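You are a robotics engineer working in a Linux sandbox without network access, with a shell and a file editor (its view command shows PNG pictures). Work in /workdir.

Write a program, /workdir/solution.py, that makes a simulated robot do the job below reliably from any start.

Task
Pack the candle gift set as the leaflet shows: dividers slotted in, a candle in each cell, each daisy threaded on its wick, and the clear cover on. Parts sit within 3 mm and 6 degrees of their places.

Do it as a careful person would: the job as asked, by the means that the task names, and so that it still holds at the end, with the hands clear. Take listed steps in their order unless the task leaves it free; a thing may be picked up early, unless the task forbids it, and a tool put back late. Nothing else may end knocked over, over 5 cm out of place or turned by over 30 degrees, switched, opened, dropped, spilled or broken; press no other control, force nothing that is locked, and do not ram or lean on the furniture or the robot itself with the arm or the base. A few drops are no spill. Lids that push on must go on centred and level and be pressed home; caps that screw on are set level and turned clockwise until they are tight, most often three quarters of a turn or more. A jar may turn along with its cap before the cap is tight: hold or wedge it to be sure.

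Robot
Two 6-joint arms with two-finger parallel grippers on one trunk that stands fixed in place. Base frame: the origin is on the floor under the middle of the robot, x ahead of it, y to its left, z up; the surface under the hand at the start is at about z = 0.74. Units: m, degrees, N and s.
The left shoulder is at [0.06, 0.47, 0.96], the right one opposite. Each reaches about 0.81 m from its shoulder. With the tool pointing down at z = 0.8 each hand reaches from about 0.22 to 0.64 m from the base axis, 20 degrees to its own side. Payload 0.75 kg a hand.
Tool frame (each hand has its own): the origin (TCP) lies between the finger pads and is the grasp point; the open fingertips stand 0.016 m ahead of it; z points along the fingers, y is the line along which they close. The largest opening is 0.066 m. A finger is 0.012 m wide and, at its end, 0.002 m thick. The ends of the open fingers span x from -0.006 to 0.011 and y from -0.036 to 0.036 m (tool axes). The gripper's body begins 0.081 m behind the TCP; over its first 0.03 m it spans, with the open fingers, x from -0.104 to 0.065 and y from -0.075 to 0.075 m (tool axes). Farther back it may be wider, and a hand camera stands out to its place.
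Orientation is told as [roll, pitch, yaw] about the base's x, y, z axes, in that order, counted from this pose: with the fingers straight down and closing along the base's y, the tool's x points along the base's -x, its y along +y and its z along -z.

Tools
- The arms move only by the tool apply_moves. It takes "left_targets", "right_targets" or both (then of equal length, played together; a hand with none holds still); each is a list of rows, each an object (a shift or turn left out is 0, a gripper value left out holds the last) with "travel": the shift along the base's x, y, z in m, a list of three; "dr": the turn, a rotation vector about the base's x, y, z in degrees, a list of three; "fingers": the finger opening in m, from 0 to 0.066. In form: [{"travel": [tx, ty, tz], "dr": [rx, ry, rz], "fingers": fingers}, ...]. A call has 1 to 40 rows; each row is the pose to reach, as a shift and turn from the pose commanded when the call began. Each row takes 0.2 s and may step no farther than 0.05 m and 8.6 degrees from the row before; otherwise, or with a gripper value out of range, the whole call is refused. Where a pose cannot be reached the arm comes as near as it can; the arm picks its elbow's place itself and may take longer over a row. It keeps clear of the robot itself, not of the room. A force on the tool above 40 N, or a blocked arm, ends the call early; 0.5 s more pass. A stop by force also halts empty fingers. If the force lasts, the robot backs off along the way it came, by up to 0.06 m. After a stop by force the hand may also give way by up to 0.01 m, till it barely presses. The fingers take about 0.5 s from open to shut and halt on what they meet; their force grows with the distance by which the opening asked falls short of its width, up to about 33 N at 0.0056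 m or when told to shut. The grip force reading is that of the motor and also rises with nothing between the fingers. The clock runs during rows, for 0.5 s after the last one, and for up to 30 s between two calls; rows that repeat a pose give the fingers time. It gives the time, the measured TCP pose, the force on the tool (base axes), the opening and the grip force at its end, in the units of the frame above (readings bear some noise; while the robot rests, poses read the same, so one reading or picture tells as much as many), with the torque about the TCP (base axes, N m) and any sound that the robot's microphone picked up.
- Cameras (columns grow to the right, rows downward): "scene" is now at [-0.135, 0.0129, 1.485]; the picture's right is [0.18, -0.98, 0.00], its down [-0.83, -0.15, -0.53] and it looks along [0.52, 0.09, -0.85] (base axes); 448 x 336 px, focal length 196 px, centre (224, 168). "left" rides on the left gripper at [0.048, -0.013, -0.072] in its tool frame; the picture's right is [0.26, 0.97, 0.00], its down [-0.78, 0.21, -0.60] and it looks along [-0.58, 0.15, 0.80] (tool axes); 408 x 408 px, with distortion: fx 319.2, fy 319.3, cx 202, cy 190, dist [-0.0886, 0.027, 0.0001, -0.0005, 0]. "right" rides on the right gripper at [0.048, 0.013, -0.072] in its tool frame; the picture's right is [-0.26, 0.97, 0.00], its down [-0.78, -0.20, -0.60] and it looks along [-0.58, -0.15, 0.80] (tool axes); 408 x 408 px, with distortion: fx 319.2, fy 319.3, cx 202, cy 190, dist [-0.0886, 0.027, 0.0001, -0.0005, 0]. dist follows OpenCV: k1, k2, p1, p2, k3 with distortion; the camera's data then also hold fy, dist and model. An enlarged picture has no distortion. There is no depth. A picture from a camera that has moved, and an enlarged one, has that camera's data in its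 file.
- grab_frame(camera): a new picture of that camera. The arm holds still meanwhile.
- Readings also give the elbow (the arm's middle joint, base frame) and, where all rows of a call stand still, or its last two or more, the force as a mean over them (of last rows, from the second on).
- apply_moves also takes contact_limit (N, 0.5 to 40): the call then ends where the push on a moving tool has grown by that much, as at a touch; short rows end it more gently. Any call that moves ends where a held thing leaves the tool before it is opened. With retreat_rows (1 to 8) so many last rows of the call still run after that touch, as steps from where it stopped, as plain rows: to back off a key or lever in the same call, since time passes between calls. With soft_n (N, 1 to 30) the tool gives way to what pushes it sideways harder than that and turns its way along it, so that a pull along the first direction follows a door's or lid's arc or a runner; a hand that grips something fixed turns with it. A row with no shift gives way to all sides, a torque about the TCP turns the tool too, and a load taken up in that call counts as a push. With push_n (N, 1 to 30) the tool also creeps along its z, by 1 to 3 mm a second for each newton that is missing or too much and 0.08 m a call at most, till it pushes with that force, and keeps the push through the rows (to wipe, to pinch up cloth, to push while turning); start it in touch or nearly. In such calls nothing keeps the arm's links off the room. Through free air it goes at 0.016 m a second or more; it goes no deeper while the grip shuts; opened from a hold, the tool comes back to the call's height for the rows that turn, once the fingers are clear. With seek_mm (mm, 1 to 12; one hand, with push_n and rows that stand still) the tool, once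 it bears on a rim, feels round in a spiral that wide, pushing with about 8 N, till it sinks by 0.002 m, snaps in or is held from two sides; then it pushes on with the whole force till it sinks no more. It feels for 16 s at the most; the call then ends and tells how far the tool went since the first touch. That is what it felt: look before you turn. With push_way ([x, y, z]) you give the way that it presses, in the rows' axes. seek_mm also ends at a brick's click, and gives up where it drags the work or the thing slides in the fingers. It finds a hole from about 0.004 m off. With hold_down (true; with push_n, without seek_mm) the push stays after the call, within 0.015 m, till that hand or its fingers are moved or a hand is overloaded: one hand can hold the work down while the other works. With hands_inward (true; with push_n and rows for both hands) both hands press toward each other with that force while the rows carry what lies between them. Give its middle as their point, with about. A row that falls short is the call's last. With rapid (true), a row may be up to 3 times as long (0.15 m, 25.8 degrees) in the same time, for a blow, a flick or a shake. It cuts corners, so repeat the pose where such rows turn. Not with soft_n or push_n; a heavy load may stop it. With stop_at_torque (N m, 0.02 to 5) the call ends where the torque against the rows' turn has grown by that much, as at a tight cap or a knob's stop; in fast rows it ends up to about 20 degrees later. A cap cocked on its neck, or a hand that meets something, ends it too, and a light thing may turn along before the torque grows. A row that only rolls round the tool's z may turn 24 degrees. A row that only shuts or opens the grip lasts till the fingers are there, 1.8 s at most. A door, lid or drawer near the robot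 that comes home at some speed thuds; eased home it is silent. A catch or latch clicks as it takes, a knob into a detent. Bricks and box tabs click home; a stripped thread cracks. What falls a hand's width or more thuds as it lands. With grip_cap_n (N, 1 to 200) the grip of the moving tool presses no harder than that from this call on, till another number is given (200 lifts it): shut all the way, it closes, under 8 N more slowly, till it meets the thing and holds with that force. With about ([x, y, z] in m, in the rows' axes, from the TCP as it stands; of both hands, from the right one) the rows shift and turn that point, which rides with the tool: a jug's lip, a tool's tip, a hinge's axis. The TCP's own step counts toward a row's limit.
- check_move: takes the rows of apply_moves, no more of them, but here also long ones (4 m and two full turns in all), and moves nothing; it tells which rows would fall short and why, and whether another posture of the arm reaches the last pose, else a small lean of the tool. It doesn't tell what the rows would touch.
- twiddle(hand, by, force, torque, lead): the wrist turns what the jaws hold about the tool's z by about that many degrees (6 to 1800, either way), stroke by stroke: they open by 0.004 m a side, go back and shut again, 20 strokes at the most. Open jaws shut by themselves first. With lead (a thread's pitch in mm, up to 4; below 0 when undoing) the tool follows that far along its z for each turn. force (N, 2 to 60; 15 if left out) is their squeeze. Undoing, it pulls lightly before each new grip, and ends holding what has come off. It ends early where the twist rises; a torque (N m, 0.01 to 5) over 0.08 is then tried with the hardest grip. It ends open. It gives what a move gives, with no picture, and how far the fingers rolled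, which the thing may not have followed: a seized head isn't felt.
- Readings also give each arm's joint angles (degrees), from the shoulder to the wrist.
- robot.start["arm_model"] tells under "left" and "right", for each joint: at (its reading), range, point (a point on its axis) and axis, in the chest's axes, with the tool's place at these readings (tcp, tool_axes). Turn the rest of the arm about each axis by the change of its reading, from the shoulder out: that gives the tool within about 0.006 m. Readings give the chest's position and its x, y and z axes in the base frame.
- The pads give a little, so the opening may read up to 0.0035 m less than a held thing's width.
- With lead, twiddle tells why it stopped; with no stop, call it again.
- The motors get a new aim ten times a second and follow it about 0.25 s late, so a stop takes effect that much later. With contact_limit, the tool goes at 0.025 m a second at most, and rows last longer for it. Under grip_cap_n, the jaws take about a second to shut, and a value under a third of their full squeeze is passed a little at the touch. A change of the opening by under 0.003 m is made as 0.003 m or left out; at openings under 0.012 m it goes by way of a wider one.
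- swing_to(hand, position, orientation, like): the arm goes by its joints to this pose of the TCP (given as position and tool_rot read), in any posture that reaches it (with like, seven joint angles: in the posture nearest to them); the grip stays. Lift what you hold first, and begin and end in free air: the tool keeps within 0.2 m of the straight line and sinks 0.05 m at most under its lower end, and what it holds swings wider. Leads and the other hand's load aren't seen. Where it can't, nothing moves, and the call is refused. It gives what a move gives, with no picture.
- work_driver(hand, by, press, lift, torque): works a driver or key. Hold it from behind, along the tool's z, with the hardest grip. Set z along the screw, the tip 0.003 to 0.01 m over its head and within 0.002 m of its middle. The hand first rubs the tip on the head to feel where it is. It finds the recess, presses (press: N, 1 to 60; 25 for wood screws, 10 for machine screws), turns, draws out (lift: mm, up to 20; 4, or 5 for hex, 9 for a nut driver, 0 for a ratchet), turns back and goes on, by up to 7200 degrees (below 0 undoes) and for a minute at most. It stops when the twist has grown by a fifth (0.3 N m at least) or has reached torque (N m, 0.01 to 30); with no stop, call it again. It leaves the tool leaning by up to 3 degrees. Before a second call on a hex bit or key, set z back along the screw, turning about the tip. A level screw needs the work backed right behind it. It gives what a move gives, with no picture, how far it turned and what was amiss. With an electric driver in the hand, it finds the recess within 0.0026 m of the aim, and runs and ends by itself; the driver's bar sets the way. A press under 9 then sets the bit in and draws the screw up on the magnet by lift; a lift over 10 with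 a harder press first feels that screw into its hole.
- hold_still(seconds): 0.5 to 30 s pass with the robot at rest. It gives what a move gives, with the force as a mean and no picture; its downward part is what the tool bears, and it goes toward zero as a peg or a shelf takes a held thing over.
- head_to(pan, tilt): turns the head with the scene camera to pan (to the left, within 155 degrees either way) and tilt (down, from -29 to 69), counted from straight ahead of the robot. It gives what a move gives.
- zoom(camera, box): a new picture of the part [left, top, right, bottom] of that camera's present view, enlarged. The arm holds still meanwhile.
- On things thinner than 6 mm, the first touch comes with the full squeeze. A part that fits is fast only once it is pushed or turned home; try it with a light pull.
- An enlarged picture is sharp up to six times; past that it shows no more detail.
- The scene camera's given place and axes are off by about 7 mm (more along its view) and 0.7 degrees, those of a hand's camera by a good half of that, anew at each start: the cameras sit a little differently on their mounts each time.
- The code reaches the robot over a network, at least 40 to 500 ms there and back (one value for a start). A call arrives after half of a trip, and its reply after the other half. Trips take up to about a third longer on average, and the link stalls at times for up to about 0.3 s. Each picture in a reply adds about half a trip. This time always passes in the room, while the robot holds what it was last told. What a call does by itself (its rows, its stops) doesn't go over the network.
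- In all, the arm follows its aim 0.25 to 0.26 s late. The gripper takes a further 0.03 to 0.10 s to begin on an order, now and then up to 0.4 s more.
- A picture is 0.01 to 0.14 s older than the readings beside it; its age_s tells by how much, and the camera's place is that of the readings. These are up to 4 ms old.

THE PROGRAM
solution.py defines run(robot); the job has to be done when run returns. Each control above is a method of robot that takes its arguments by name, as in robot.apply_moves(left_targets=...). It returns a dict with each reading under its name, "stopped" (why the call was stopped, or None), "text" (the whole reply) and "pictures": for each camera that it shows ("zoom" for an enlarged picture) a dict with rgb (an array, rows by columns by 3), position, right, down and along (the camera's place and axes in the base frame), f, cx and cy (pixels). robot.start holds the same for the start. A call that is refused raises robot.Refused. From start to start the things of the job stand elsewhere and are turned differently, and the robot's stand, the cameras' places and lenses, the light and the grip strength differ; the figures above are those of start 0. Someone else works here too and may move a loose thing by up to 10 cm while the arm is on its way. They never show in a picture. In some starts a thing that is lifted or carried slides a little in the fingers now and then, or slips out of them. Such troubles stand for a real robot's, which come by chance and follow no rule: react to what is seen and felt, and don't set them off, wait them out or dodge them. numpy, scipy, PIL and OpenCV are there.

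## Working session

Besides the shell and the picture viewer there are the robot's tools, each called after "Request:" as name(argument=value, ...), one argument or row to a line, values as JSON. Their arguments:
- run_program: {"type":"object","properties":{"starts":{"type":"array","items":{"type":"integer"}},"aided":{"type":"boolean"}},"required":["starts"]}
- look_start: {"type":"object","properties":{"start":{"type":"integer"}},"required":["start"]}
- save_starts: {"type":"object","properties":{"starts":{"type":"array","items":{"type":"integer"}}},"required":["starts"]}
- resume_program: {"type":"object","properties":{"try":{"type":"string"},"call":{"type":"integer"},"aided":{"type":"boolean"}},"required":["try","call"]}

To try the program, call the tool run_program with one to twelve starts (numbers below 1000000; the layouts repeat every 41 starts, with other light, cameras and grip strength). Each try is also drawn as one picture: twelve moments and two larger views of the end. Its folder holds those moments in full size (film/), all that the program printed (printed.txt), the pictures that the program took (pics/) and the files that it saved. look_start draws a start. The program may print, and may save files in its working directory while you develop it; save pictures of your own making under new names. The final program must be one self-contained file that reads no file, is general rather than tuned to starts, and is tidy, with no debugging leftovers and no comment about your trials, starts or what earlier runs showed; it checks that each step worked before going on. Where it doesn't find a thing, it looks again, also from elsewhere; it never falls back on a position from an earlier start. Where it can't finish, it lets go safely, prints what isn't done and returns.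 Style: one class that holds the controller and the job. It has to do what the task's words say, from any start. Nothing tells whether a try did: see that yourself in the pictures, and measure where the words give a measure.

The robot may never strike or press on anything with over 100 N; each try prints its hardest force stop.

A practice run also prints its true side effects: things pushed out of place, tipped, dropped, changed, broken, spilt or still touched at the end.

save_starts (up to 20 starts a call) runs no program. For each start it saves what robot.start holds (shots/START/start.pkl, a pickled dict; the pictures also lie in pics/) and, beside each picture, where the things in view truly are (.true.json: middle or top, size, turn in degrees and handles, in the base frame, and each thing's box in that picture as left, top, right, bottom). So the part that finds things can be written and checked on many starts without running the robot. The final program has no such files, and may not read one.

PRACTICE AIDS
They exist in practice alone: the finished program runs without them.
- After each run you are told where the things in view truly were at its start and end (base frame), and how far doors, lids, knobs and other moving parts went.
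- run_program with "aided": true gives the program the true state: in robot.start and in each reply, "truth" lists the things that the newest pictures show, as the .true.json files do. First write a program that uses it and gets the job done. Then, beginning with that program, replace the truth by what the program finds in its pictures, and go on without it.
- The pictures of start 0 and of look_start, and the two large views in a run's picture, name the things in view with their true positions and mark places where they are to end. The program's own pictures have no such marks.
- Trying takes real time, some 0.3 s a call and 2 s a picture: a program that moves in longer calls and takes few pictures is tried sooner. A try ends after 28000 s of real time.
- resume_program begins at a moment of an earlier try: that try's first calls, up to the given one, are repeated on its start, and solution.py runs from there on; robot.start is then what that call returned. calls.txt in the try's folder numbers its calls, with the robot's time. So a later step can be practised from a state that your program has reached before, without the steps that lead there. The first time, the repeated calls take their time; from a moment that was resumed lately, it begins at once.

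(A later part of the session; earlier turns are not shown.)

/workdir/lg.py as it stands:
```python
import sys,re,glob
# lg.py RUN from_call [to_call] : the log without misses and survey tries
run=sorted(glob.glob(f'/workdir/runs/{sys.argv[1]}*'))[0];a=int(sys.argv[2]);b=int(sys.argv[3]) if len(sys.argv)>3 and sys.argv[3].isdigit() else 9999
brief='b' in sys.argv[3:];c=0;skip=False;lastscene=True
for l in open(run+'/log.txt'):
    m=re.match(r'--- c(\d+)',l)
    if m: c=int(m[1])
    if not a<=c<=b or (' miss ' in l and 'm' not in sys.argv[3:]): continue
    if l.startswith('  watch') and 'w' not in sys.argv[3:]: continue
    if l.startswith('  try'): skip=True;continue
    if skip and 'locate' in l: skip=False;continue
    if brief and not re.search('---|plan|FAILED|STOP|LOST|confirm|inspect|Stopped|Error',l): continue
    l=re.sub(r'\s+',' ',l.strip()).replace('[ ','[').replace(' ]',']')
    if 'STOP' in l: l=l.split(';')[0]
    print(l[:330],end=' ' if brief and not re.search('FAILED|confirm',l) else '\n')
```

Request:
run_program(
  starts=[9,14,17,4,42,44,46,48,49,51,56,60],
  aided=true,
)

```text
start 9: the program ran to its end; ended at 971 s after 607 calls; force stops 0; side effects: none; picture: runs/042_start9/film.png
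truly, at the start (base frame, m): long divider middle [0.406, 0.18, 0.766], turned -90.0 degrees; short divider middle [0.365, 0.335, 0.766], turned -90.0 degrees; short divider middle [0.365, 0.18, 0.766], turned -90.0 degrees; short divider middle [0.365, 0.025, 0.766], turned -90.0 degrees; ivory tulip candle middle [0.41, -0.092, 0.783], turned 110.0 degrees; orange wax daisy middle [0.307, 0.254, 0.753], turned -52.0 degrees; ivory tulip candle middle [0.61, -0.095, 0.783], turned -21.0 degrees; teal wax daisy middle [0.411, 0.336, 0.753], turned 5.0 degrees; ivory tulip candle middle [0.575, -0.267, 0.759], turned -23.0 degrees; pink wax daisy middle [0.41, 0.384, 0.753], turned -84.0 degrees; lilac tulip candle middle [0.38, -0.174, 0.783], turned 97.0 degrees; lilac tulip candle middle [0.446, -0.012, 0.783], turned -35.0 degrees; ivory tulip candle middle [0.311, -0.075, 0.783], turned -30.0 degrees; pink wax daisy middle [0.314, 0.39, 0.753], turned -82.0 degrees; ivory tulip candle middle [0.308, 0.173, 0.783], turned 74.0 degrees; teal wax daisy middle [0.309, 0.039, 0.753], turned 26.0 degrees
truly, at the end (base frame, m): long divider middle [0.513, 0.18, 0.771], turned -90.0 degrees; short divider middle [0.514, 0.18, 0.771], turned 0.0 degrees; short divider middle [0.513, 0.118, 0.771], turned 0.0 degrees; short divider middle [0.514, 0.242, 0.771], turned 0.0 degrees; ivory tulip candle middle [0.482, 0.087, 0.788], turned 120.0 degrees; orange wax daisy middle [0.543, 0.272, 0.807], turned -9.0 degrees; ivory tulip candle middle [0.483, 0.149, 0.788], turned 15.0 degrees; teal wax daisy middle [0.482, 0.15, 0.807], turned -25.0 degrees; ivory tulip candle middle [0.544, 0.272, 0.788], turned 91.0 degrees; pink wax daisy middle [0.544, 0.15, 0.807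], turned 21.0 degrees; lilac tulip candle middle [0.482, 0.273, 0.788], turned 105.0 degrees; lilac tulip candle middle [0.545, 0.086, 0.788], turned -15.0 degrees; ivory tulip candle middle [0.543, 0.21, 0.788], turned -15.0 degrees; pink wax daisy middle [0.484, 0.21, 0.807], turned -97.0 degrees; ivory tulip candle middle [0.544, 0.15, 0.788], turned -90.0 degrees; teal wax daisy middle [0.543, 0.21, 0.807], turned 56.0 degrees
The gift set is packed.
t970 cpu 172 tries [0, 0, 0, 0, 0, 0, 1, 0, 0, 0, 1, 0, 0, 0, 0, 0, 0, 0, 0]

start 14: the program ran to its end; ended at 1161 s after 792 calls; force stops 0; side effects: none; picture: runs/042_start14/film.png
truly, at the start (base frame, m): long divider middle [0.406, 0.18, 0.766], turned -90.0 degrees; short divider middle [0.365, 0.335, 0.766], turned -90.0 degrees; short divider middle [0.365, 0.18, 0.766], turned -90.0 degrees; short divider middle [0.365, 0.025, 0.766], turned -90.0 degrees; ivory tulip candle middle [0.528, -0.015, 0.783], turned -77.0 degrees; ivory tulip candle middle [0.578, -0.098, 0.783], turned -90.0 degrees; ivory tulip candle middle [0.605, -0.164, 0.783], turned -118.0 degrees; pink wax daisy middle [0.301, 0.3, 0.753], turned 82.0 degrees; lilac tulip candle middle [0.394, -0.154, 0.783], turned 90.0 degrees; lilac tulip candle middle [0.426, -0.025, 0.783], turned 11.0 degrees; ivory tulip candle middle [0.484, -0.257, 0.758], turned -13.0 degrees; pink wax daisy middle [0.296, 0.142, 0.753], turned -83.0 degrees; ivory tulip candle middle [0.318, 0.208, 0.783], turned 31.0 degrees; teal wax daisy middle [0.304, 0.413, 0.753], turned -77.0 degrees; ivory tulip candle middle [0.513, -0.089, 0.783], turned -176.0 degrees; orange wax daisy middle [0.367, -0.097, 0.753], turned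 6.0 degrees
truly, at the end (base frame, m): long divider middle [0.558, 0.176, 0.771], turned 78.0 degrees; short divider middle [0.571, 0.237, 0.771], turned -12.0 degrees; short divider middle [0.545, 0.116, 0.771], turned 168.0 degrees; short divider middle [0.558, 0.176, 0.771], turned -12.0 degrees; ivory tulip candle middle [0.508, 0.092, 0.788], turned -87.0 degrees; orange wax daisy middle [0.452, 0.349, 0.753], turned 157.0 degrees; ivory tulip candle middle [0.467, 0.398, 0.783], turned 10.0 degrees; teal wax daisy middle [0.523, 0.154, 0.807], turned 8.0 degrees; ivory tulip candle middle [0.609, 0.261, 0.788], turned -87.0 degrees; pink wax daisy middle [0.467, 0.399, 0.802], turned 108.0 degrees; lilac tulip candle middle [0.548, 0.273, 0.788], turned 78.0 degrees; lilac tulip candle middle [0.568, 0.078, 0.788], turned 3.0 degrees; ivory tulip candle middle [0.581, 0.14, 0.788], turned 123.0 degrees; pink wax daisy middle [0.582, 0.139, 0.807], turned -65.0 degrees; ivory tulip candle middle [0.522, 0.154, 0.788], turned 18.0 degrees; teal wax daisy middle [0.596, 0.2, 0.807], turned -132.0 degrees
daisy stage failed
Stopped: a candle could not be brought to its place
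Not packed: ivory candle, pink daisy, orange daisy, ribbon cover
t957 cpu 466 tries [0, 0, 0, 0, 0, 0, 1, 0, 0, 8, 0, 1, 0, 0, 0, 0, 1, 1, 0]

start 17: the program ran to its end; ended at 1250 s after 726 calls; force stops 0; side effects: none; picture: runs/042_start17/film.png
truly, at the start (base frame, m): long divider middle [0.406, 0.08, 0.766], turned -90.0 degrees; short divider middle [0.365, 0.235, 0.766], turned -90.0 degrees; short divider middle [0.365, 0.08, 0.766], turned -90.0 degrees; short divider middle [0.365, -0.075, 0.766], turned -90.0 degrees; ivory tulip candle middle [0.578, -0.12, 0.783], turned -90.0 degrees; orange wax daisy middle [0.299, 0.088, 0.753], turned -163.0 degrees; ivory tulip candle middle [0.61, -0.218, 0.783], turned 38.0 degrees; teal wax daisy middle [0.487, 0.247, 0.753], turned 31.0 degrees; ivory tulip candle middle [0.649, -0.243, 0.758], turned -43.0 degrees; pink wax daisy middle [0.404, 0.249, 0.753], turned -1.0 degrees; lilac tulip candle middle [0.389, -0.199, 0.783], turned 22.0 degrees; lilac tulip candle middle [0.472, -0.154, 0.783], turned 28.0 degrees; ivory tulip candle middle [0.514, -0.367, 0.758], turned -138.0 degrees; ivory tulip candle middle [0.309, -0.196, 0.783], turned -4.0 degrees; teal wax daisy middle [0.287, 0.04, 0.751], turned 4.0 degrees; ivory tulip candle middle [0.407, -0.282, 0.783], turned 100.0 degrees
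truly, at the end (base frame, m): long divider middle [0.513, 0.08, 0.771], turned 90.0 degrees; short divider middle [0.514, 0.08, 0.771], turned 0.0 degrees; short divider middle [0.513, 0.018, 0.771], turned 0.0 degrees; short divider middle [0.513, 0.142, 0.771], turned 0.0 degrees; ivory tulip candle middle [0.544, 0.049, 0.788], turned -75.0 degrees; orange wax daisy middle [0.546, 0.173, 0.807], turned -133.0 degrees; ivory tulip candle middle [0.545, 0.111, 0.788], turned 60.0 degrees; teal wax daisy middle [0.482, 0.049, 0.807], turned 90.0 degrees; ivory tulip candle middle [0.481, 0.049, 0.788], turned -46.0 degrees; pink wax daisy middle [0.481, 0.112, 0.807], turned 0.0 degrees; lilac tulip candle middle [0.545, -0.014, 0.788], turned 0.0 degrees; lilac tulip candle middle [0.482, 0.172, 0.788], turned 28.0 degrees; ivory tulip candle middle [0.482, -0.013, 0.788], turned 74.0 degrees; pink wax daisy middle [0.544, 0.05, 0.807], turned -51.0 degrees; ivory tulip candle middle [0.481, 0.112, 0.788], turned 0.0 degrees; teal wax daisy middle [0.544, 0.112, 0.807], turned 157.0 degrees
The gift set is packed.
t1248 cpu 263 tries [0, 0, 0, 0, 0, 5, 0, 1, 0, 0, 0, 0, 0, 0, 0, 0, 0, 0, 0]

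start 4: the program ran to its end; ended at 1045 s after 640 calls; force stops 0; side effects: none; picture: runs/042_start4/film.png
truly, at the start (base frame, m): long divider middle [0.406, 0.18, 0.766], turned -90.0 degrees; short divider middle [0.365, 0.335, 0.766], turned -90.0 degrees; short divider middle [0.365, 0.18, 0.766], turned -90.0 degrees; short divider middle [0.365, 0.025, 0.766], turned -90.0 degrees; ivory tulip candle middle [0.578, -0.02, 0.783], turned -90.0 degrees; ivory tulip candle middle [0.58, -0.149, 0.783], turned -65.0 degrees; teal wax daisy middle [0.297, 0.162, 0.753], turned 93.0 degrees; ivory tulip candle middle [0.299, -0.07, 0.783], turned 172.0 degrees; lilac tulip candle middle [0.482, -0.065, 0.783], turned 80.0 degrees; lilac tulip candle middle [0.382, -0.159, 0.783], turned 84.0 degrees; ivory tulip candle middle [0.451, -0.186, 0.783], turned 59.0 degrees; ivory tulip candle middle [0.422, -0.02, 0.783], turned -90.0 degrees; teal wax daisy middle [0.319, 0.048, 0.753], turned 119.0 degrees; ivory tulip candle middle [0.422, -0.098, 0.783], turned -90.0 degrees; orange wax daisy middle [0.51, -0.118, 0.753], turned 92.0 degrees; clear cover middle [0.517, 0.55, 0.799], turned -38.0 degrees
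truly, at the end (base frame, m): long divider middle [0.513, 0.18, 0.771], turned -90.0 degrees; short divider middle [0.513, 0.18, 0.771], turned 0.0 degrees; short divider middle [0.513, 0.118, 0.771], turned 0.0 degrees; short divider middle [0.513, 0.242, 0.771], turned 0.0 degrees; ivory tulip candle middle [0.544, 0.149, 0.788], turned -120.0 degrees; orange wax daisy middle [0.543, 0.274, 0.807], turned -97.0 degrees; ivory tulip candle middle [0.543, 0.211, 0.788], turned 30.0 degrees; teal wax daisy middle [0.483, 0.15, 0.807], turned 93.0 degrees; ivory tulip candle middle [0.482, 0.211, 0.788], turned -165.0 degrees; pink wax daisy middle [0.481, 0.211, 0.807], turned 174.0 degrees; lilac tulip candle middle [0.481, 0.273, 0.788], turned 94.0 degrees; lilac tulip candle middle [0.544, 0.086, 0.788], turned 150.0 degrees; ivory tulip candle middle [0.543, 0.274, 0.788], turned -150.0 degrees; pink wax daisy middle [0.543, 0.149, 0.807], turned -126.0 degrees; ivory tulip candle middle [0.483, 0.087, 0.788], turned -74.0 degrees; teal wax daisy middle [0.543, 0.211, 0.807], turned 149.0 degrees
The gift set is packed.
t1044 cpu 178 tries [0, 0, 0, 0, 1, 0, 0, 0, 0, 0, 1, 0, 1, 0, 0, 0, 0, 0, 0]

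start 42: the program ran to its end; ended at 1201 s after 654 calls; force stops 0; side effects: none; picture: runs/042_start42/film.png
truly, at the start (base frame, m): long divider middle [0.406, 0.18, 0.766], turned -90.0 degrees; short divider middle [0.365, 0.335, 0.766], turned -90.0 degrees; short divider middle [0.365, 0.18, 0.766], turned -90.0 degrees; short divider middle [0.365, 0.025, 0.766], turned -90.0 degrees; ivory tulip candle middle [0.483, -0.175, 0.783], turned -10.0 degrees; orange wax daisy middle [0.306, 0.426, 0.753], turned -7.0 degrees; ivory tulip candle middle [0.571, -0.061, 0.783], turned -25.0 degrees; teal wax daisy middle [0.313, 0.307, 0.753], turned -25.0 degrees; ivory tulip candle middle [0.567, -0.162, 0.783], turned 14.0 degrees; lilac tulip candle middle [0.326, -0.053, 0.783], turned 169.0 degrees; lilac tulip candle middle [0.399, -0.211, 0.783], turned 149.0 degrees; ivory tulip candle middle [0.41, -0.012, 0.783], turned 118.0 degrees; ivory tulip candle middle [0.343, -0.114, 0.783], turned 2.0 degrees; teal wax daisy middle [0.295, 0.088, 0.753], turned -113.0 degrees; ivory tulip candle middle [0.498, -0.037, 0.783], turned 90.0 degrees; orange wax daisy middle [0.3, 0.011, 0.753], turned -4.0 degrees
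truly, at the end (base frame, m): long divider middle [0.514, 0.179, 0.771], turned -90.0 degrees; short divider middle [0.514, 0.242, 0.771], turned 0.0 degrees; short divider middle [0.514, 0.118, 0.771], turned 0.0 degrees; short divider middle [0.515, 0.18, 0.771], turned 0.0 degrees; ivory tulip candle middle [0.483, 0.211, 0.788], turned 15.0 degrees; orange wax daisy middle [0.546, 0.272, 0.807], turned 6.0 degrees; ivory tulip candle middle [0.483, 0.149, 0.788], turned 15.0 degrees; teal wax daisy middle [0.547, 0.21, 0.807], turned -24.0 degrees; ivory tulip candle middle [0.546, 0.21, 0.788], turned 60.0 degrees; pink wax daisy middle [0.546, 0.148, 0.807], turned 49.0 degrees; lilac tulip candle middle [0.484, 0.272, 0.788], turned -165.0 degrees; lilac tulip candle middle [0.544, 0.086, 0.788], turned 165.0 degrees; ivory tulip candle middle [0.485, 0.087, 0.788], turned 135.0 degrees; pink wax daisy middle [0.484, 0.211, 0.807], turned 42.0 degrees; ivory tulip candle middle [0.545, 0.272, 0.788], turned 29.0 degrees; teal wax daisy middle [0.483, 0.149, 0.807], turned -99.0 degrees
The gift set is packed.
t1198 cpu 187 tries [0, 0, 0, 0, 1, 0, 0, 0, 0, 1, 0, 0, 0, 0, 0, 0, 0, 0, 0]

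start 44: the program ran to its end; ended at 1302 s after 704 calls; force stops 0; side effects: none; picture: runs/042_start44/film.png
truly, at the start (base frame, m): long divider middle [0.406, 0.13, 0.766], turned -90.0 degrees; short divider middle [0.365, 0.285, 0.766], turned -90.0 degrees; short divider middle [0.365, 0.13, 0.766], turned -90.0 degrees; short divider middle [0.365, -0.025, 0.766], turned -90.0 degrees; ivory tulip candle middle [0.53, -0.268, 0.783], turned 131.0 degrees; ivory tulip candle middle [0.32, -0.153, 0.783], turned 167.0 degrees; teal wax daisy middle [0.307, 0.098, 0.753], turned 118.0 degrees; ivory tulip candle middle [0.609, -0.317, 0.758], turned 4.0 degrees; pink wax daisy middle [0.423, 0.332, 0.753], turned 127.0 degrees; lilac tulip candle middle [0.486, -0.089, 0.783], turned -4.0 degrees; lilac tulip candle middle [0.555, -0.148, 0.783], turned 38.0 degrees; ivory tulip candle middle [0.428, -0.324, 0.759], turned 10.0 degrees; pink wax daisy middle [0.321, 0.325, 0.753], turned -136.0 degrees; ivory tulip candle middle [0.578, -0.07, 0.783], turned 145.0 degrees; teal wax daisy middle [0.33, 0.15, 0.753], turned 70.0 degrees; ivory tulip candle middle [0.411, -0.115, 0.783], turned -19.0 degrees
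truly, at the end (base frame, m): long divider middle [0.514, 0.13, 0.771], turned -90.0 degrees; short divider middle [0.514, 0.191, 0.771], turned 0.0 degrees; short divider middle [0.514, 0.067, 0.771], turned 0.0 degrees; short divider middle [0.514, 0.129, 0.771], turned 0.0 degrees; ivory tulip candle middle [0.545, 0.223, 0.788], turned -151.0 degrees; orange wax daisy middle [0.545, 0.222, 0.807], turned 162.0 degrees; ivory tulip candle middle [0.545, 0.159, 0.788], turned -165.0 degrees; teal wax daisy middle [0.544, 0.159, 0.807], turned 133.0 degrees; ivory tulip candle middle [0.483, 0.16, 0.788], turned -135.0 degrees; pink wax daisy middle [0.546, 0.1, 0.807], turned 95.0 degrees; lilac tulip candle middle [0.484, 0.222, 0.788], turned -7.0 degrees; lilac tulip candle middle [0.545, 0.037, 0.788], turned 1.0 degrees; ivory tulip candle middle [0.485, 0.098, 0.788], turned -135.0 degrees; pink wax daisy middle [0.483, 0.159, 0.807], turned -121.0 degrees; ivory tulip candle middle [0.485, 0.036, 0.788], turned 150.0 degrees; teal wax daisy middle [0.484, 0.098, 0.807], turned 56.0 degrees
The gift set is packed.
t1299 cpu 196 tries [0, 0, 0, 0, 1, 1, 0, 1, 0, 1, 0, 0, 0, 0, 0, 0, 0, 0, 0]

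start 46: the program ran to its end; ended at 1022 s after 687 calls; force stops 0; side effects: none; picture: runs/042_start46/film.png
truly, at the start (base frame, m): long divider middle [0.406, 0.28, 0.766], turned -90.0 degrees; short divider middle [0.365, 0.435, 0.766], turned -90.0 degrees; short divider middle [0.365, 0.28, 0.766], turned -90.0 degrees; short divider middle [0.365, 0.125, 0.766], turned -90.0 degrees; ivory tulip candle middle [0.587, 0.059, 0.783], turned 75.0 degrees; ivory tulip candle middle [0.481, 0.013, 0.783], turned 57.0 degrees; teal wax daisy middle [0.423, 0.47, 0.753], turned 32.0 degrees; ivory tulip candle middle [0.581, -0.109, 0.783], turned -90.0 degrees; pink wax daisy middle [0.31, 0.438, 0.753], turned 137.0 degrees; lilac tulip candle middle [0.59, -0.01, 0.783], turned 109.0 degrees; lilac tulip candle middle [0.324, -0.006, 0.783], turned -113.0 degrees; ivory tulip candle middle [0.499, -0.12, 0.784], turned -139.0 degrees; ivory tulip candle middle [0.422, 0.08, 0.783], turned -90.0 degrees; teal wax daisy middle [0.294, 0.179, 0.753], turned 150.0 degrees; ivory tulip candle middle [0.404, -0.053, 0.783], turned 21.0 degrees; orange wax daisy middle [0.299, 0.134, 0.753], turned -180.0 degrees
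truly, at the end (base frame, m): long divider middle [0.513, 0.28, 0.771], turned -90.0 degrees; short divider middle [0.513, 0.28, 0.771], turned 0.0 degrees; short divider middle [0.513, 0.218, 0.771], turned 0.0 degrees; short divider middle [0.513, 0.342, 0.771], turned 0.0 degrees; ivory tulip candle middle [0.544, 0.249, 0.788], turned 75.0 degrees; orange wax daisy middle [0.544, 0.373, 0.807], turned 86.0 degrees; ivory tulip candle middle [0.484, 0.25, 0.788], turned 60.0 degrees; teal wax daisy middle [0.545, 0.311, 0.807], turned -57.0 degrees; ivory tulip candle middle [0.481, 0.31, 0.788], turned -161.0 degrees; pink wax daisy middle [0.545, 0.249, 0.807], turned 121.0 degrees; lilac tulip candle middle [0.545, 0.188, 0.788], turned 75.0 degrees; lilac tulip candle middle [0.482, 0.373, 0.788], turned -75.0 degrees; ivory tulip candle middle [0.544, 0.373, 0.788], turned 180.0 degrees; pink wax daisy middle [0.481, 0.31, 0.807], turned -79.0 degrees; ivory tulip candle middle [0.482, 0.188, 0.788], turned -90.0 degrees; teal wax daisy middle [0.483, 0.251, 0.807], turned 164.0 degrees
The gift set is packed.
t1022 cpu 194 tries [0, 0, 0, 0, 0, 0, 0, 0, 0, 6, 0, 0, 0, 0, 0, 0, 0, 0, 0]

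start 48: the program ran to its end; ended at 991 s after 620 calls; force stops 0; side effects: none; picture: runs/042_start48/film.png
truly, at the start (base frame, m): long divider middle [0.406, 0.13, 0.766], turned -90.0 degrees; short divider middle [0.365, 0.285, 0.766], turned -90.0 degrees; short divider middle [0.365, 0.13, 0.766], turned -90.0 degrees; short divider middle [0.365, -0.025, 0.766], turned -90.0 degrees; ivory tulip candle middle [0.578, -0.07, 0.783], turned -90.0 degrees; ivory tulip candle middle [0.578, -0.148, 0.783], turned -90.0 degrees; teal wax daisy middle [0.289, 0.106, 0.752], turned 70.0 degrees; ivory tulip candle middle [0.605, -0.232, 0.783], turned -116.0 degrees; pink wax daisy middle [0.316, 0.33, 0.753], turned -22.0 degrees; lilac tulip candle middle [0.485, -0.08, 0.783], turned -155.0 degrees; lilac tulip candle middle [0.5, -0.148, 0.783], turned -90.0 degrees; ivory tulip candle middle [0.528, -0.267, 0.783], turned -72.0 degrees; pink wax daisy middle [0.313, -0.115, 0.753], turned 68.0 degrees; ivory tulip candle middle [0.4, -0.08, 0.783], turned -91.0 degrees; teal wax daisy middle [0.403, -0.216, 0.753], turned 29.0 degrees; ivory tulip candle middle [0.441, -0.151, 0.783], turned 4.0 degrees
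truly, at the end (base frame, m): long divider middle [0.513, 0.13, 0.771], turned -90.0 degrees; short divider middle [0.514, 0.13, 0.771], turned 0.0 degrees; short divider middle [0.513, 0.068, 0.771], turned 0.0 degrees; short divider middle [0.513, 0.192, 0.771], turned 0.0 degrees; ivory tulip candle middle [0.482, 0.099, 0.788], turned 120.0 degrees; orange wax daisy middle [0.542, 0.223, 0.807], turned -47.0 degrees; ivory tulip candle middle [0.544, 0.098, 0.788], turned -60.0 degrees; teal wax daisy middle [0.546, 0.16, 0.807], turned -53.0 degrees; ivory tulip candle middle [0.481, 0.161, 0.788], turned -60.0 degrees; pink wax daisy middle [0.481, 0.16, 0.807], turned -19.0 degrees; lilac tulip candle middle [0.545, 0.037, 0.788], turned -135.0 degrees; lilac tulip candle middle [0.483, 0.223, 0.788], turned -41.0 degrees; ivory tulip candle middle [0.543, 0.223, 0.788], turned 76.0 degrees; pink wax daisy middle [0.544, 0.098, 0.807], turned 81.0 degrees; ivory tulip candle middle [0.482, 0.037, 0.788], turned -75.0 degrees; teal wax daisy middle [0.482, 0.099, 0.807], turned -89.0 degrees
The gift set is packed.
t989 cpu 163 tries [0, 0, 0, 0, 0, 0, 0, 1, 0, 0, 0, 1, 0, 0, 0, 0, 0, 0, 0]

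start 49: the program ran to its end; ended at 1042 s after 694 calls; force stops 0; side effects: none; picture: runs/042_start49/film.png
truly, at the start (base frame, m): long divider middle [0.406, 0.18, 0.766], turned -90.0 degrees; short divider middle [0.365, 0.335, 0.766], turned -90.0 degrees; short divider middle [0.365, 0.18, 0.766], turned -90.0 degrees; short divider middle [0.365, 0.025, 0.766], turned -90.0 degrees; ivory tulip candle middle [0.525, 0.002, 0.783], turned 180.0 degrees; orange wax daisy middle [0.425, 0.354, 0.753], turned 64.0 degrees; ivory tulip candle middle [0.571, -0.085, 0.783], turned -136.0 degrees; teal wax daisy middle [0.294, 0.197, 0.753], turned 15.0 degrees; ivory tulip candle middle [0.648, -0.165, 0.759], turned -75.0 degrees; lilac tulip candle middle [0.513, -0.217, 0.783], turned 86.0 degrees; lilac tulip candle middle [0.5, -0.098, 0.783], turned -90.0 degrees; ivory tulip candle middle [0.453, -0.173, 0.783], turned -172.0 degrees; pink wax daisy middle [0.324, -0.027, 0.753], turned -175.0 degrees; ivory tulip candle middle [0.422, -0.02, 0.783], turned -90.0 degrees; teal wax daisy middle [0.366, -0.158, 0.753], turned 127.0 degrees; ivory tulip candle middle [0.423, -0.085, 0.783], turned -130.0 degrees
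truly, at the end (base frame, m): long divider middle [0.513, 0.18, 0.771], turned -90.0 degrees; short divider middle [0.513, 0.18, 0.771], turned 0.0 degrees; short divider middle [0.513, 0.118, 0.771], turned 0.0 degrees; short divider middle [0.513, 0.242, 0.771], turned 0.0 degrees; ivory tulip candle middle [0.481, 0.087, 0.788], turned 180.0 degrees; orange wax daisy middle [0.544, 0.274, 0.807], turned 78.0 degrees; ivory tulip candle middle [0.482, 0.211, 0.788], turned -75.0 degrees; teal wax daisy middle [0.483, 0.15, 0.807], turned 29.0 degrees; ivory tulip candle middle [0.543, 0.273, 0.788], turned 59.0 degrees; pink wax daisy middle [0.482, 0.211, 0.807], turned -33.0 degrees; lilac tulip candle middle [0.544, 0.088, 0.788], turned 104.0 degrees; lilac tulip candle middle [0.483, 0.273, 0.788], turned -119.0 degrees; ivory tulip candle middle [0.482, 0.149, 0.788], turned 150.0 degrees; pink wax daisy middle [0.544, 0.15, 0.807], turned -130.0 degrees; ivory tulip candle middle [0.545, 0.15, 0.788], turned -60.0 degrees; teal wax daisy middle [0.544, 0.212, 0.807], turned 171.0 degrees
The gift set is packed.
t1041 cpu 179 tries [0, 0, 0, 0, 1, 0, 0, 1, 0, 0, 1, 0, 0, 0, 0, 0, 0, 0, 0]

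start 51: the program ran to its end; ended at 1318 s after 781 calls; force stops 0; side effects: none; picture: runs/042_start51/film.png
truly, at the start (base frame, m): long divider middle [0.406, 0.08, 0.766], turned -90.0 degrees; short divider middle [0.365, 0.235, 0.766], turned -90.0 degrees; short divider middle [0.365, 0.08, 0.766], turned -90.0 degrees; short divider middle [0.365, -0.075, 0.766], turned -90.0 degrees; ivory tulip candle middle [0.578, -0.12, 0.783], turned -90.0 degrees; orange wax daisy middle [0.295, 0.003, 0.753], turned -69.0 degrees; ivory tulip candle middle [0.578, -0.198, 0.783], turned -90.0 degrees; teal wax daisy middle [0.592, 0.266, 0.753], turned 136.0 degrees; ivory tulip candle middle [0.61, -0.291, 0.783], turned 19.0 degrees; lilac tulip candle middle [0.5, -0.12, 0.783], turned -90.0 degrees; lilac tulip candle middle [0.515, -0.23, 0.783], turned 152.0 degrees; ivory tulip candle middle [0.5, -0.318, 0.783], turned -91.0 degrees; pink wax daisy middle [0.313, 0.165, 0.753], turned -111.0 degrees; ivory tulip candle middle [0.422, -0.12, 0.783], turned -90.0 degrees; teal wax daisy middle [0.393, -0.18, 0.753], turned 35.0 degrees; ivory tulip candle middle [0.376, -0.282, 0.783], turned -41.0 degrees
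truly, at the end (base frame, m): long divider middle [0.513, 0.08, 0.771], turned 90.0 degrees; short divider middle [0.513, 0.08, 0.771], turned 0.0 degrees; short divider middle [0.514, 0.018, 0.771], turned 0.0 degrees; short divider middle [0.513, 0.142, 0.771], turned 0.0 degrees; ivory tulip candle middle [0.483, 0.05, 0.788], turned -45.0 degrees; orange wax daisy middle [0.482, -0.013, 0.807], turned -70.0 degrees; ivory tulip candle middle [0.545, 0.11, 0.788], turned -74.0 degrees; teal wax daisy middle [0.482, 0.05, 0.807], turned -179.0 degrees; ivory tulip candle middle [0.545, 0.172, 0.788], turned 60.0 degrees; pink wax daisy middle [0.543, 0.05, 0.807], turned 87.0 degrees; lilac tulip candle middle [0.544, -0.014, 0.788], turned -72.0 degrees; lilac tulip candle middle [0.483, 0.174, 0.788], turned -31.0 degrees; ivory tulip candle middle [0.543, 0.049, 0.788], turned -15.0 degrees; pink wax daisy middle [0.482, 0.111, 0.807], turned -108.0 degrees; ivory tulip candle middle [0.481, -0.013, 0.788], turned -89.0 degrees; teal wax daisy middle [0.545, 0.11, 0.807], turned 80.0 degrees
The gift set is packed.
t1317 cpu 207 tries [0, 0, 0, 0, 0, 0, 2, 0, 4, 0, 0, 2, 0, 0, 0, 0, 0, 0, 0]

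start 56: the program ran to its end; ended at 997 s after 613 calls; force stops 0; side effects: none; picture: runs/042_start56/film.png
truly, at the start (base frame, m): long divider middle [0.406, 0.18, 0.766], turned -90.0 degrees; short divider middle [0.365, 0.335, 0.766], turned -90.0 degrees; short divider middle [0.365, 0.18, 0.766], turned -90.0 degrees; short divider middle [0.365, 0.025, 0.766], turned -90.0 degrees; ivory tulip candle middle [0.396, -0.127, 0.783], turned 92.0 degrees; orange wax daisy middle [0.295, 0.446, 0.753], turned -127.0 degrees; ivory tulip candle middle [0.317, -0.062, 0.783], turned -16.0 degrees; teal wax daisy middle [0.43, 0.383, 0.753], turned 37.0 degrees; ivory tulip candle middle [0.565, -0.264, 0.758], turned -9.0 degrees; pink wax daisy middle [0.322, 0.373, 0.753], turned -58.0 degrees; lilac tulip candle middle [0.5, -0.02, 0.783], turned -90.0 degrees; lilac tulip candle middle [0.495, -0.176, 0.783], turned 16.0 degrees; ivory tulip candle middle [0.583, -0.097, 0.783], turned 155.0 degrees; pink wax daisy middle [0.312, 0.295, 0.753], turned -7.0 degrees; ivory tulip candle middle [0.317, 0.155, 0.783], turned 174.0 degrees; teal wax daisy middle [0.318, 0.09, 0.753], turned -90.0 degrees
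truly, at the end (base frame, m): long divider middle [0.513, 0.181, 0.771], turned -90.0 degrees; short divider middle [0.513, 0.18, 0.771], turned 0.0 degrees; short divider middle [0.513, 0.118, 0.771], turned 0.0 degrees; short divider middle [0.513, 0.242, 0.771], turned 0.0 degrees; ivory tulip candle middle [0.545, 0.273, 0.788], turned 165.0 degrees; orange wax daisy middle [0.545, 0.273, 0.807], turned -142.0 degrees; ivory tulip candle middle [0.483, 0.15, 0.788], turned 0.0 degrees; teal wax daisy middle [0.543, 0.212, 0.807], turned 23.0 degrees; ivory tulip candle middle [0.482, 0.211, 0.788], turned -150.0 degrees; pink wax daisy middle [0.482, 0.21, 0.807], turned -73.0 degrees; lilac tulip candle middle [0.545, 0.087, 0.788], turned -90.0 degrees; lilac tulip candle middle [0.482, 0.274, 0.788], turned 60.0 degrees; ivory tulip candle middle [0.544, 0.15, 0.788], turned -164.0 degrees; pink wax daisy middle [0.544, 0.149, 0.807], turned -22.0 degrees; ivory tulip candle middle [0.483, 0.087, 0.788], turned -179.0 degrees; teal wax daisy middle [0.482, 0.151, 0.807], turned -61.0 degrees
The gift set is packed.
t995 cpu 164 tries [0, 0, 0, 0, 0, 0, 0, 0, 1, 1, 0, 0, 0, 0, 0, 0, 0, 0, 0]

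start 60: the program ran to its end; ended at 1348 s after 773 calls; force stops 0; side effects: none; picture: runs/042_start60/film.png
truly, at the start (base frame, m): long divider middle [0.406, 0.08, 0.766], turned -90.0 degrees; short divider middle [0.365, 0.235, 0.766], turned -90.0 degrees; short divider middle [0.365, 0.08, 0.766], turned -90.0 degrees; short divider middle [0.365, -0.075, 0.766], turned -90.0 degrees; ivory tulip candle middle [0.611, -0.313, 0.783], turned -14.0 degrees; orange wax daisy middle [0.397, 0.295, 0.753], turned 64.0 degrees; ivory tulip candle middle [0.651, -0.205, 0.773], turned -97.0 degrees; ivory tulip candle middle [0.537, -0.285, 0.783], turned 133.0 degrees; lilac tulip candle middle [0.306, -0.121, 0.783], turned 180.0 degrees; lilac tulip candle middle [0.538, -0.177, 0.783], turned 87.0 degrees; ivory tulip candle middle [0.406, -0.286, 0.783], turned 6.0 degrees; pink wax daisy middle [0.322, 0.254, 0.753], turned 142.0 degrees; ivory tulip candle middle [0.473, -0.107, 0.783], turned -136.0 degrees; teal wax daisy middle [0.301, 0.007, 0.753], turned -67.0 degrees; ivory tulip candle middle [0.434, -0.224, 0.783], turned -16.0 degrees; orange wax daisy middle [0.318, -0.07, 0.753], turned -90.0 degrees
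truly, at the end (base frame, m): long divider middle [0.513, 0.08, 0.771], turned 90.0 degrees; short divider middle [0.513, 0.08, 0.771], turned 0.0 degrees; short divider middle [0.513, 0.018, 0.771], turned 0.0 degrees; short divider middle [0.514, 0.142, 0.771], turned 0.0 degrees; ivory tulip candle middle [0.483, 0.11, 0.788], turned 45.0 degrees; orange wax daisy middle [0.544, 0.172, 0.807], turned 20.0 degrees; ivory tulip candle middle [0.544, 0.173, 0.788], turned 30.0 degrees; teal wax daisy middle [0.543, 0.111, 0.807], turned 124.0 degrees; ivory tulip candle middle [0.483, 0.048, 0.788], turned -165.0 degrees; pink wax daisy middle [0.483, 0.11, 0.807], turned -149.0 degrees; lilac tulip candle middle [0.482, 0.172, 0.788], turned -166.0 degrees; lilac tulip candle middle [0.545, -0.014, 0.788], turned 123.0 degrees; ivory tulip candle middle [0.542, 0.11, 0.788], turned 60.0 degrees; pink wax daisy middle [0.543, 0.048, 0.807], turned 102.0 degrees; ivory tulip candle middle [0.482, -0.013, 0.788], turned -135.0 degrees; teal wax daisy middle [0.483, 0.049, 0.807], turned -53.0 degrees
The gift set is packed.
t1346 cpu 215 tries [0, 0, 0, 0, 1, 0, 0, 0, 0, 0, 4, 2, 0, 0, 0, 0, 0, 0, 0]
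```

```bash
cd /workdir; python3 score.py 042; python3 lg.py 042_start14 380 600 | cut -c1-220 | head -120
```

```text
042_start14 ['END t957'] STOP 1 LOST 1 FAILED ['candle', 'candle', 'daisy', 'daisy', 'candle', 'candle', 'candle', 'candle', 'candle', 'candle', 'candle', 'a']
     candle 0.2 148.0! 1.2 1.0 1.1 1.0 1.8 | daisy 121.4! 2.4 148.8! 0.5 1.2 | div z[0, 0, 0, 0]
042_start17 ['END t1248'] STOP 0 LOST 0 FAILED ['candle', 'candle', 'candle', 'candle']
     candle 0.2 0.8 1.3 1.3 1.0 0.3 1.6 | daisy 1.8 0.3 1.6 1.0 1.0 | div z[0, 0, 0, 0]
042_start4 ['END t1044'] STOP 0 LOST 0 FAILED ['candle', 'candle', 'daisy']
     candle 0.0 1.0 0.0 1.0 1.0 1.4 1.0 | daisy 1.4 1.4 1.0 1.0 1.0 | div z[0, 0, 0, 0]
042_start42 ['END t1198'] STOP 0 LOST 0 FAILED ['candle', 'candle']
     candle 0.4 0.4 1.1 1.1 1.5 1.8 0.8 | daisy 1.1 1.9 1.1 0.8 0.4 | div z[0, 0, 0, 0]
042_start44 ['END t1299'] STOP 0 LOST 0 FAILED ['candle', 'candle', 'candle', 'candle']
     candle 0.8 1.3 0.3 1.0 0.8 2.0 2.0 | daisy 0.3 1.6 2.0 1.3 1.0 | div z[0, 0, 0, 0]
042_start46 ['END t1022'] STOP 0 LOST 0 FAILED ['candle', 'candle', 'candle', 'candle', 'candle']
     candle 0.0 2.2 1.4 1.4 0.0 0.0 1.0 | daisy 0.0 1.0 1.0 1.4 2.2 | div z[0, 0, 0, 0]
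042_start48 ['END t989'] STOP 0 LOST 0 FAILED ['candle', 'candle']
     candle 0.3 1.0 1.3 0.8 0.8 1.2 0.3 | daisy 2.2 2.0 1.6 1.0 0.3 | div z[0, 0, 0, 0]
042_start49 ['END t1041'] STOP 0 LOST 0 FAILED ['candle', 'candle', 'candle']
     candle 1.0 0.0 1.0 1.0 1.0 0.0 1.4 | daisy 1.0 1.4 0.0 1.0 1.0 | div z[0, 0, 0, 0]
042_start51 ['END t1317'] STOP 0 LOST 0 FAILED ['candle', 'candle', 'candle', 'candle', 'candle', 'candle']
     candle 1.3 1.6 2.0 1.6 2.0 1.5 2.0 | daisy 1.0 1.3 1.7 0.3 1.6 | div z[0, 0, 0, 0]
042_start56 ['END t995'] STOP 0 LOST 0 FAILED ['candle', 'candle']
     candle 1.0 1.2 0.3 1.0 0.8 0.7 1.0 | daisy 1.0 1.2 1.3 0.3 1.7 | div z[0, 0, 0, 0]
042_start60 ['END t1346'] STOP 0 LOST 0 FAILED ['candle', 'candle', 'candle', 'candle', 'candle', 'candle', 'candle']
     candle 1.3 1.0 1.6 1.6 1.7 2.6 0.6 | daisy 1.2 1.5 1.3 1.2 1.0 | div z[0, 0, 0, 0]
042_start9 ['END t970'] STOP 0 LOST 0 FAILED ['candle', 'candle']
     candle 0.4 0.8 1.5 1.3 1.5 1.9 1.3 | daisy 2.4 0.8 1.3 1.8 1.9 | div z[0, 0, 0, 0]
--- c390 t597
plan candle lilac left direct [34. 94. 5.] 0
v175 locate 0.97 91 [-2.2 -0.01 0.07] [0.02 -0.09 7.01]
v176 tray 0.67 312 [0.01 -0.05 -0.16] [-0.11 0.09 -0.09]
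v176 locate 0.83 78 [-2.72 -0.42 0.48] [0.05 0.02 7.19]
confirm 2.8 [-2.6 1. 0.5 0. -0. 0.]
c394 t604 left at grasp [-0.82 0.01 -1.69] [0.37 0.52 -0.36] lean 0 open 60.0 0.0 [-1.8, 0.9, 2.3]
c395 t605 left gripped [0.39 0.12 -2.09] [0.12 0.33 -0.15] lean 0 open 40.3 23.3 [-0.7, 0.6, 5.1]
c396 t607 left lifted [0.77 0.3 -4.72] [0.11 0.33 -0.28] lean 0 open 40.3 22.8 [2.3, -1.1, -5.2]
c397 t610 left hover [-0.84 -0.03 -0.92] [0.13 0.33 0.11] lean 0 open 40.3 22.4 [1.4, -0.6, 1.3]
v177 tray 0.65 210 [0.02 -0.27 -0.39] [-0.03 0.05 0.02]
v177 held 0.79 110 [0.42 -0.2 0.23] [0.08 -0.14 -0.39]
c402 t619 left gate [0.39 -0.43 0.03] [0.14 0.08 -0.19] lean 1 open 40.3 22.6 [1.9, -0.7, 0.6]
v178 held 0.51 69 [-0.75 0.39 3.66] [-0.19 -0.44 0.18]
lined [-0.5 0.4 3.3 -0.2 -0.3 -0.]
c404 t621 left sunk [-0.35 0.34 4.29] [-0. -0. -0.] lean 1 open 40.3 22.5 [0.8, 0.3, 4.7]
seated [-0.2 0.4 4.3 -0.2 -0.4 0.]
v179 tray 0.71 262 [0.29 0.17 -0.34] [-0.09 0.07 0.03]
v179 locate 0.87 82 [0.16 -0.6 0.6] [0.02 -0.05 0.3]
confirm 0.6 [-0. -0.6 0.6 0. -0.1 0.]
v180 tray 0.87 636 [-0.13 -0.19 0.04] [-0.02 -0.07 -0.08]
surveyed t629 da.pi(-217, -38)T7 da.pi(-212, 120) da.te(-209, 233) da.or(-145, -277) co.ri(-78, 383) da.or(-60, 171) da.te(-2, 189) lack 0 0 0
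survey cpu 6
--- c422 t629
plan daisy orange left direct [-145. -277. -1.] 0
v192 locate 0.91 88 [-0.93 -0.41 1.41] [-0.04 -0.04 0.]
c425 t643 left at grasp [1.02 -0.33 0.6] [-0. 0.05 0.22] lean 35 open 38.0 0.0 [-4.6, 8.9, 3.9]
c426 t644 left gripped [0.83 -0.83 0.6] [0.02 -0.22 -0.11] lean 35 open 26.0 13.7 [-2.3, 5.6, 3.3]
c427 t646 left lifted [1.71 -0.84 -0.72] [0.14 -0.24 -0.07] lean 35 open 26.0 13.6 [4.2, -7.7, -3.9]
c428 t648 left hover [0.24 -0.61 -0.91] [0.09 -0.03 -0.04] lean 35 open 26.0 13.0 [5.4, -5.2, -2.3]
v193 held 0.85 83 [0.29 -0.15 1.34] [-1.61 -1.66 -0.01]
v193 tray 0.86 107 [0.45 -0.03 0.11] [0.12 -0.05 0.1]
v193 locate 0.96 86 [-0.48 0.59 0.57] [0.01 0.12 0.4]
c433 t658 left gate [0.53 0.15 0.02] [0.18 0.25 -0.09] lean 33 open 26.0 13.2 [0.2, 0.2, 2.3]
v194 held 0.77 75 [0.29 -0.37 -0.13] [-0.43 -0.41 -0.]
lined [0.7 -0.3 -0.4 -0.3 -0.1 -0.]
c435 t659 left sunk [0.95 -0.23 8.71] [0. 0. -0.] lean 32 open 26.0 12.9 [-0.1, 0.1, 1.5]
seated [0.8 -0.5 8.7 -0.2 -0.2 -0.]
v195 tray 0.83 94 [0.02 0.02 -0.07] [0.12 -0.01 0.03]
v195 locate 0.88 45 [-0.85 0.81 0.95] [0.02 0.1 -0.14]
v195 locate 0.64 78 [0.36 0.31 0.06] [-0.01 -0.01 -0.]
confirm 0.5 [-0.1 1.2 1. 0. 0.1 0.]
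--- c439 t663
plan daisy pink left direct [-217. -38. -1.] 7
v196 locate 0.98 95 [-0.79 -0.27 2.93] [-1.75 -7.56 -0.]
c442 t668 left at grasp [-1. 0.85 -0.4] [0.33 0.28 -0.01] lean 15 open 38.0 0.1 [0.6, -0.7, 1.7]
c443 t669 left gripped [-0.67 0.76 -0.8] [0.12 0.21 -0.23] lean 15 open 26.0 13.2 [0.4, 0.1, 5.7]
c444 t670 left lifted [0.59 -1.57 0.31] [-0.26 0.03 -0.28] lean 15 open 26.0 13.1 [0.5, -0.6, -4.6]
c445 t674 left hover [1.26 0.01 -0.52] [0.01 -0.19 -0.09] lean 15 open 26.0 13.6 [-10.3, 5.9, -0.8]
v197 held 0.86 105 [0.77 -0.4 -1.3] [-0.09 -0.18 -0.]
v197 tray 0.74 81 [-0.75 0.41 -0.07] [0.08 -0.04 -0.05]
v197 locate 0.87 82 [-0.6 0.29 0.83] [-0.05 -0.05 0.42]
c450 t683 left gate [0.26 -0.85 0.48] [0.09 0.16 -0.04] lean 15 open 26.0 13.4 [1.7, -0.3, 2.5]
v198 held 0.89 108 [0.16 -0.04 -0.2] [0.05 0.09 0.]
lined [0.2 -0.8 0.2 0.2 0.2 -0.]
c452 t685 left sunk [0.53 -0.69 9.15] [0. -0. -0.] lean 14 open 26.0 13.3 [1.7, -0.4, 2.6]
seated [0.3 -0.8 9.2 0.1 0.3 -0.]
v199 tray 0.79 107 [-0.13 0.16 -0.21] [0.14 -0.06 -0.01]
v199 locate 0.89 50 [-0.65 0.4 0.8] [-0.02 0.02 0.67]
v199 locate 0.89 87 [0.11 -0.78 0.24] [-0.01 -0.02 -0.]
confirm 0.8 [-0.6 -0.2 1. -0. 0. 0.]
--- c456 t689
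plan daisy teal left direct [-2. 189. -1.] 0
v200 locate 0.99 90 [-0.97 0.02 0.92] [0.01 -0.03 -0.]
c459 t694 left at grasp [-0.32 0.72 0.96] [0.12 0.33 0.05] lean 0 open 38.0 0.0 [1.5, -0.8, 2.2]
c460 t696 left gripped [-0.31 0.33 0.16] [-0.07 0.34 0.06] lean 0 open 26.2 12.8 [1.7, -0.7, 5.0]
c461 t697 left lifted [1.18 0.17 0.09] [-0.2 0.15 -0.07] lean 0 open 26.5 14.4 [-0.1, 0.0, -3.7]
c462 t700 left hover [0.5 0.33 1.42] [-0.16 -0.22 0.28] lean 0 open 26.2 12.9 [-10.8, 7.8, -1.7]
v201 held 0.92 88 [0.03 0.05 -0.33] [0.68 0.79 0.]
v201 tray 0.78 204 [0.3 -0.35 0.32] [0.23 0. 0.05]
v201 locate 0.86 73 [0.87 1.18 0.59] [-0.03 -0.01 -0.29]
c469 t714 left gate [0.83 0.08 1.12] [0.14 0.09 -0.06] lean 1 open 26.2 13.3 [1.9, 0.1, 2.0]
v202 held 0.95 92 [-0.18 0.12 0.17] [0.57 0.62 0.]
lined [0.4 0.5 1.4 -0. 0.9 -0.]
c471 t716 left sunk [0.34 0.3 9.27] [-0. 0. 0.] lean 1 open 26.2 13.4 [1.3, -0.8, 1.4]
seated [0. 0.5 9.3 0.1 0.9 -0.]
v203 tray 0.75 303 [-0.21 0.07 0.24] [0.17 0.02 -0.01]
v203 locate 0.88 63 [0.87 1.18 0.63] [-0.01 -0.02 0.89]
v203 locate 0.80 70 [0.38 -0.05 -0.06] [-0.01 -0.02 -0.]
confirm 0.4 [0.2 1.7 0.6 0. -0. -0.]
--- c475 t720
plan daisy teal left direct [-209. 233. -0.] 0
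v204 locate 0.89 106 [-0.2 -0.46 0.64] [0.04 -0.05 -0.]
c478 t727 left at grasp [1.85 -0.62 1.13] [0.18 -0.23 0.17] lean 22 open 38.0 0.1 [-2.0, -0.2, 2.3]
c479 t728 left gripped [3.64 -1.08 1.03] [-0.01 -0.66 -0.17] lean 22 open 26.2 12.9 [-1.3, -0.2, 2.5]
c480 t729 left lifted [5.16 -1.79 2.88] [-0.17 -1.11 -0.23] lean 22 open 26.2 13.0 [-0.1, 1.2, -2.8]
c481 t733 left hover [1.81 0.22 -0.15] [0.05 0.02 0.19] lean 22 open 26.2 13.3 [-7.5, 3.6, 0.2]
v205 held 0.94 90 [1.23 -0.9 2.31] [-0.58 -1.49 0.02]
v205 tray 0.74 75 [-0.55 0.54 1.24] [-0.12 0. -0.09]
v205 locate 0.95 89 [1.53 -0.17 -0.24] [0.04 0.04 -0.11]
c486 t742 left gate [-0.18 0.78 -0.67] [0.15 0.15 -0.12] lean 21 open 26.2 13.7 [2.0, 0.1, 2.9]
v206 held 0.91 87 [-0.04 -0.02 0.1] [-0.18 -0.67 0.01]
lined [-1. 0.2 -0.8 0.4 -0.4 -0.1]
c488 t744 left sunk [-0.04 0.39 8.1] [0. 0. -0.] lean 21 open 26.2 13.7 [-0.2, 0.6, 2.9]
seated [-0.3 0.2 8.1 0.2 -0.3 -0.]
v207 tray 0.79 90 [-0.25 0.01 1.03] [0. -0.02 -0.03]
v207 locate 0.96 53 [1.4 -0.11 -0.16] [-0.02 0.08 0.12]
v207 locate 0.86 98 [0.39 -0.7 -0.32] [0. -0.01 0.]
confirm 0.8 [1.7 1.1 -0.5 -0.1 0. -0.]
--- c492 t748
plan daisy pink left direct [-212. 120. -1.] 0
v208 locate 0.99 89 [-0.36 -0.28 0.61] [-0. -0.02 0.]
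c495 t753 left at grasp [-0.95 -0.88 -0.03] [0.05 0.34 0.06] lean 0 open 38.0 0.0 [-3.1, 1.7, 2.6]
c496 t755 left gripped [0.34 -0.68 -0.33] [0.25 0.09 -0.14] lean 0 open 26.0 13.7 [-2.8, 2.0, 0.8]
c497 t756 left lifted [2.29 -2.45 0.54] [-0.02 -0.09 -0.37] lean 0 open 26.0 13.4 [0.1, 0.0, -4.9]
c498 t759 left hover [-0.78 -0.76 -0.19] [-0.31 -0.23 -0.04] lean 0 open 26.0 13.2 [-9.1, 4.9, -0.7]
v209 held 0.97 94 [0.91 -0.41 0.27] [0.89 1.7 -0.]
v209 tray 0.75 157 [1.01 -0.49 0.76] [0.02 0.01 0.06]
v209 locate 0.95 89 [0.05 -0.61 0.37] [-0.05 -0.04 -0.4]
c502 t766 left gate [0.4 -0.07 0.52] [-0.03 -0.13 0.03] lean 2 open 26.0 12.6 [1.1, -0.8, 2.4]
v210 held 0.95 93 [-0.3 0.12 0.3] [0.48 0.86 0.]
lined [-0.1 -0.1 0.8 0.5 0.7 0.1]
c504 t768 left sunk [0.42 -0.35 6.88] [-0. -0. 0.] lean 2 open 26.0 13.2 [0.6, -0.7, 2.6]
seated [0.4 -0.4 6.9 0.5 0.7 -0.]
v211 tray 0.68 267 [-0.13 -0.15 -0.05] [-0.05 0.05 -0.06]
v211 locate 0.45 29 [4.08 1.38 -0.07] [0.05 0.02 -0.43]
v211 locate 0.34 32 [-2.18 1.45 -0.62] [-0. 0.02 0.]
confirm inf [-0. -0.6 0.4 -0. -0. 0.]
FAILED daisy pink 0
v212 tray 0.88 651 [0.19 -0.1 0.03] [-0.03 -0.07 -0.01]
```

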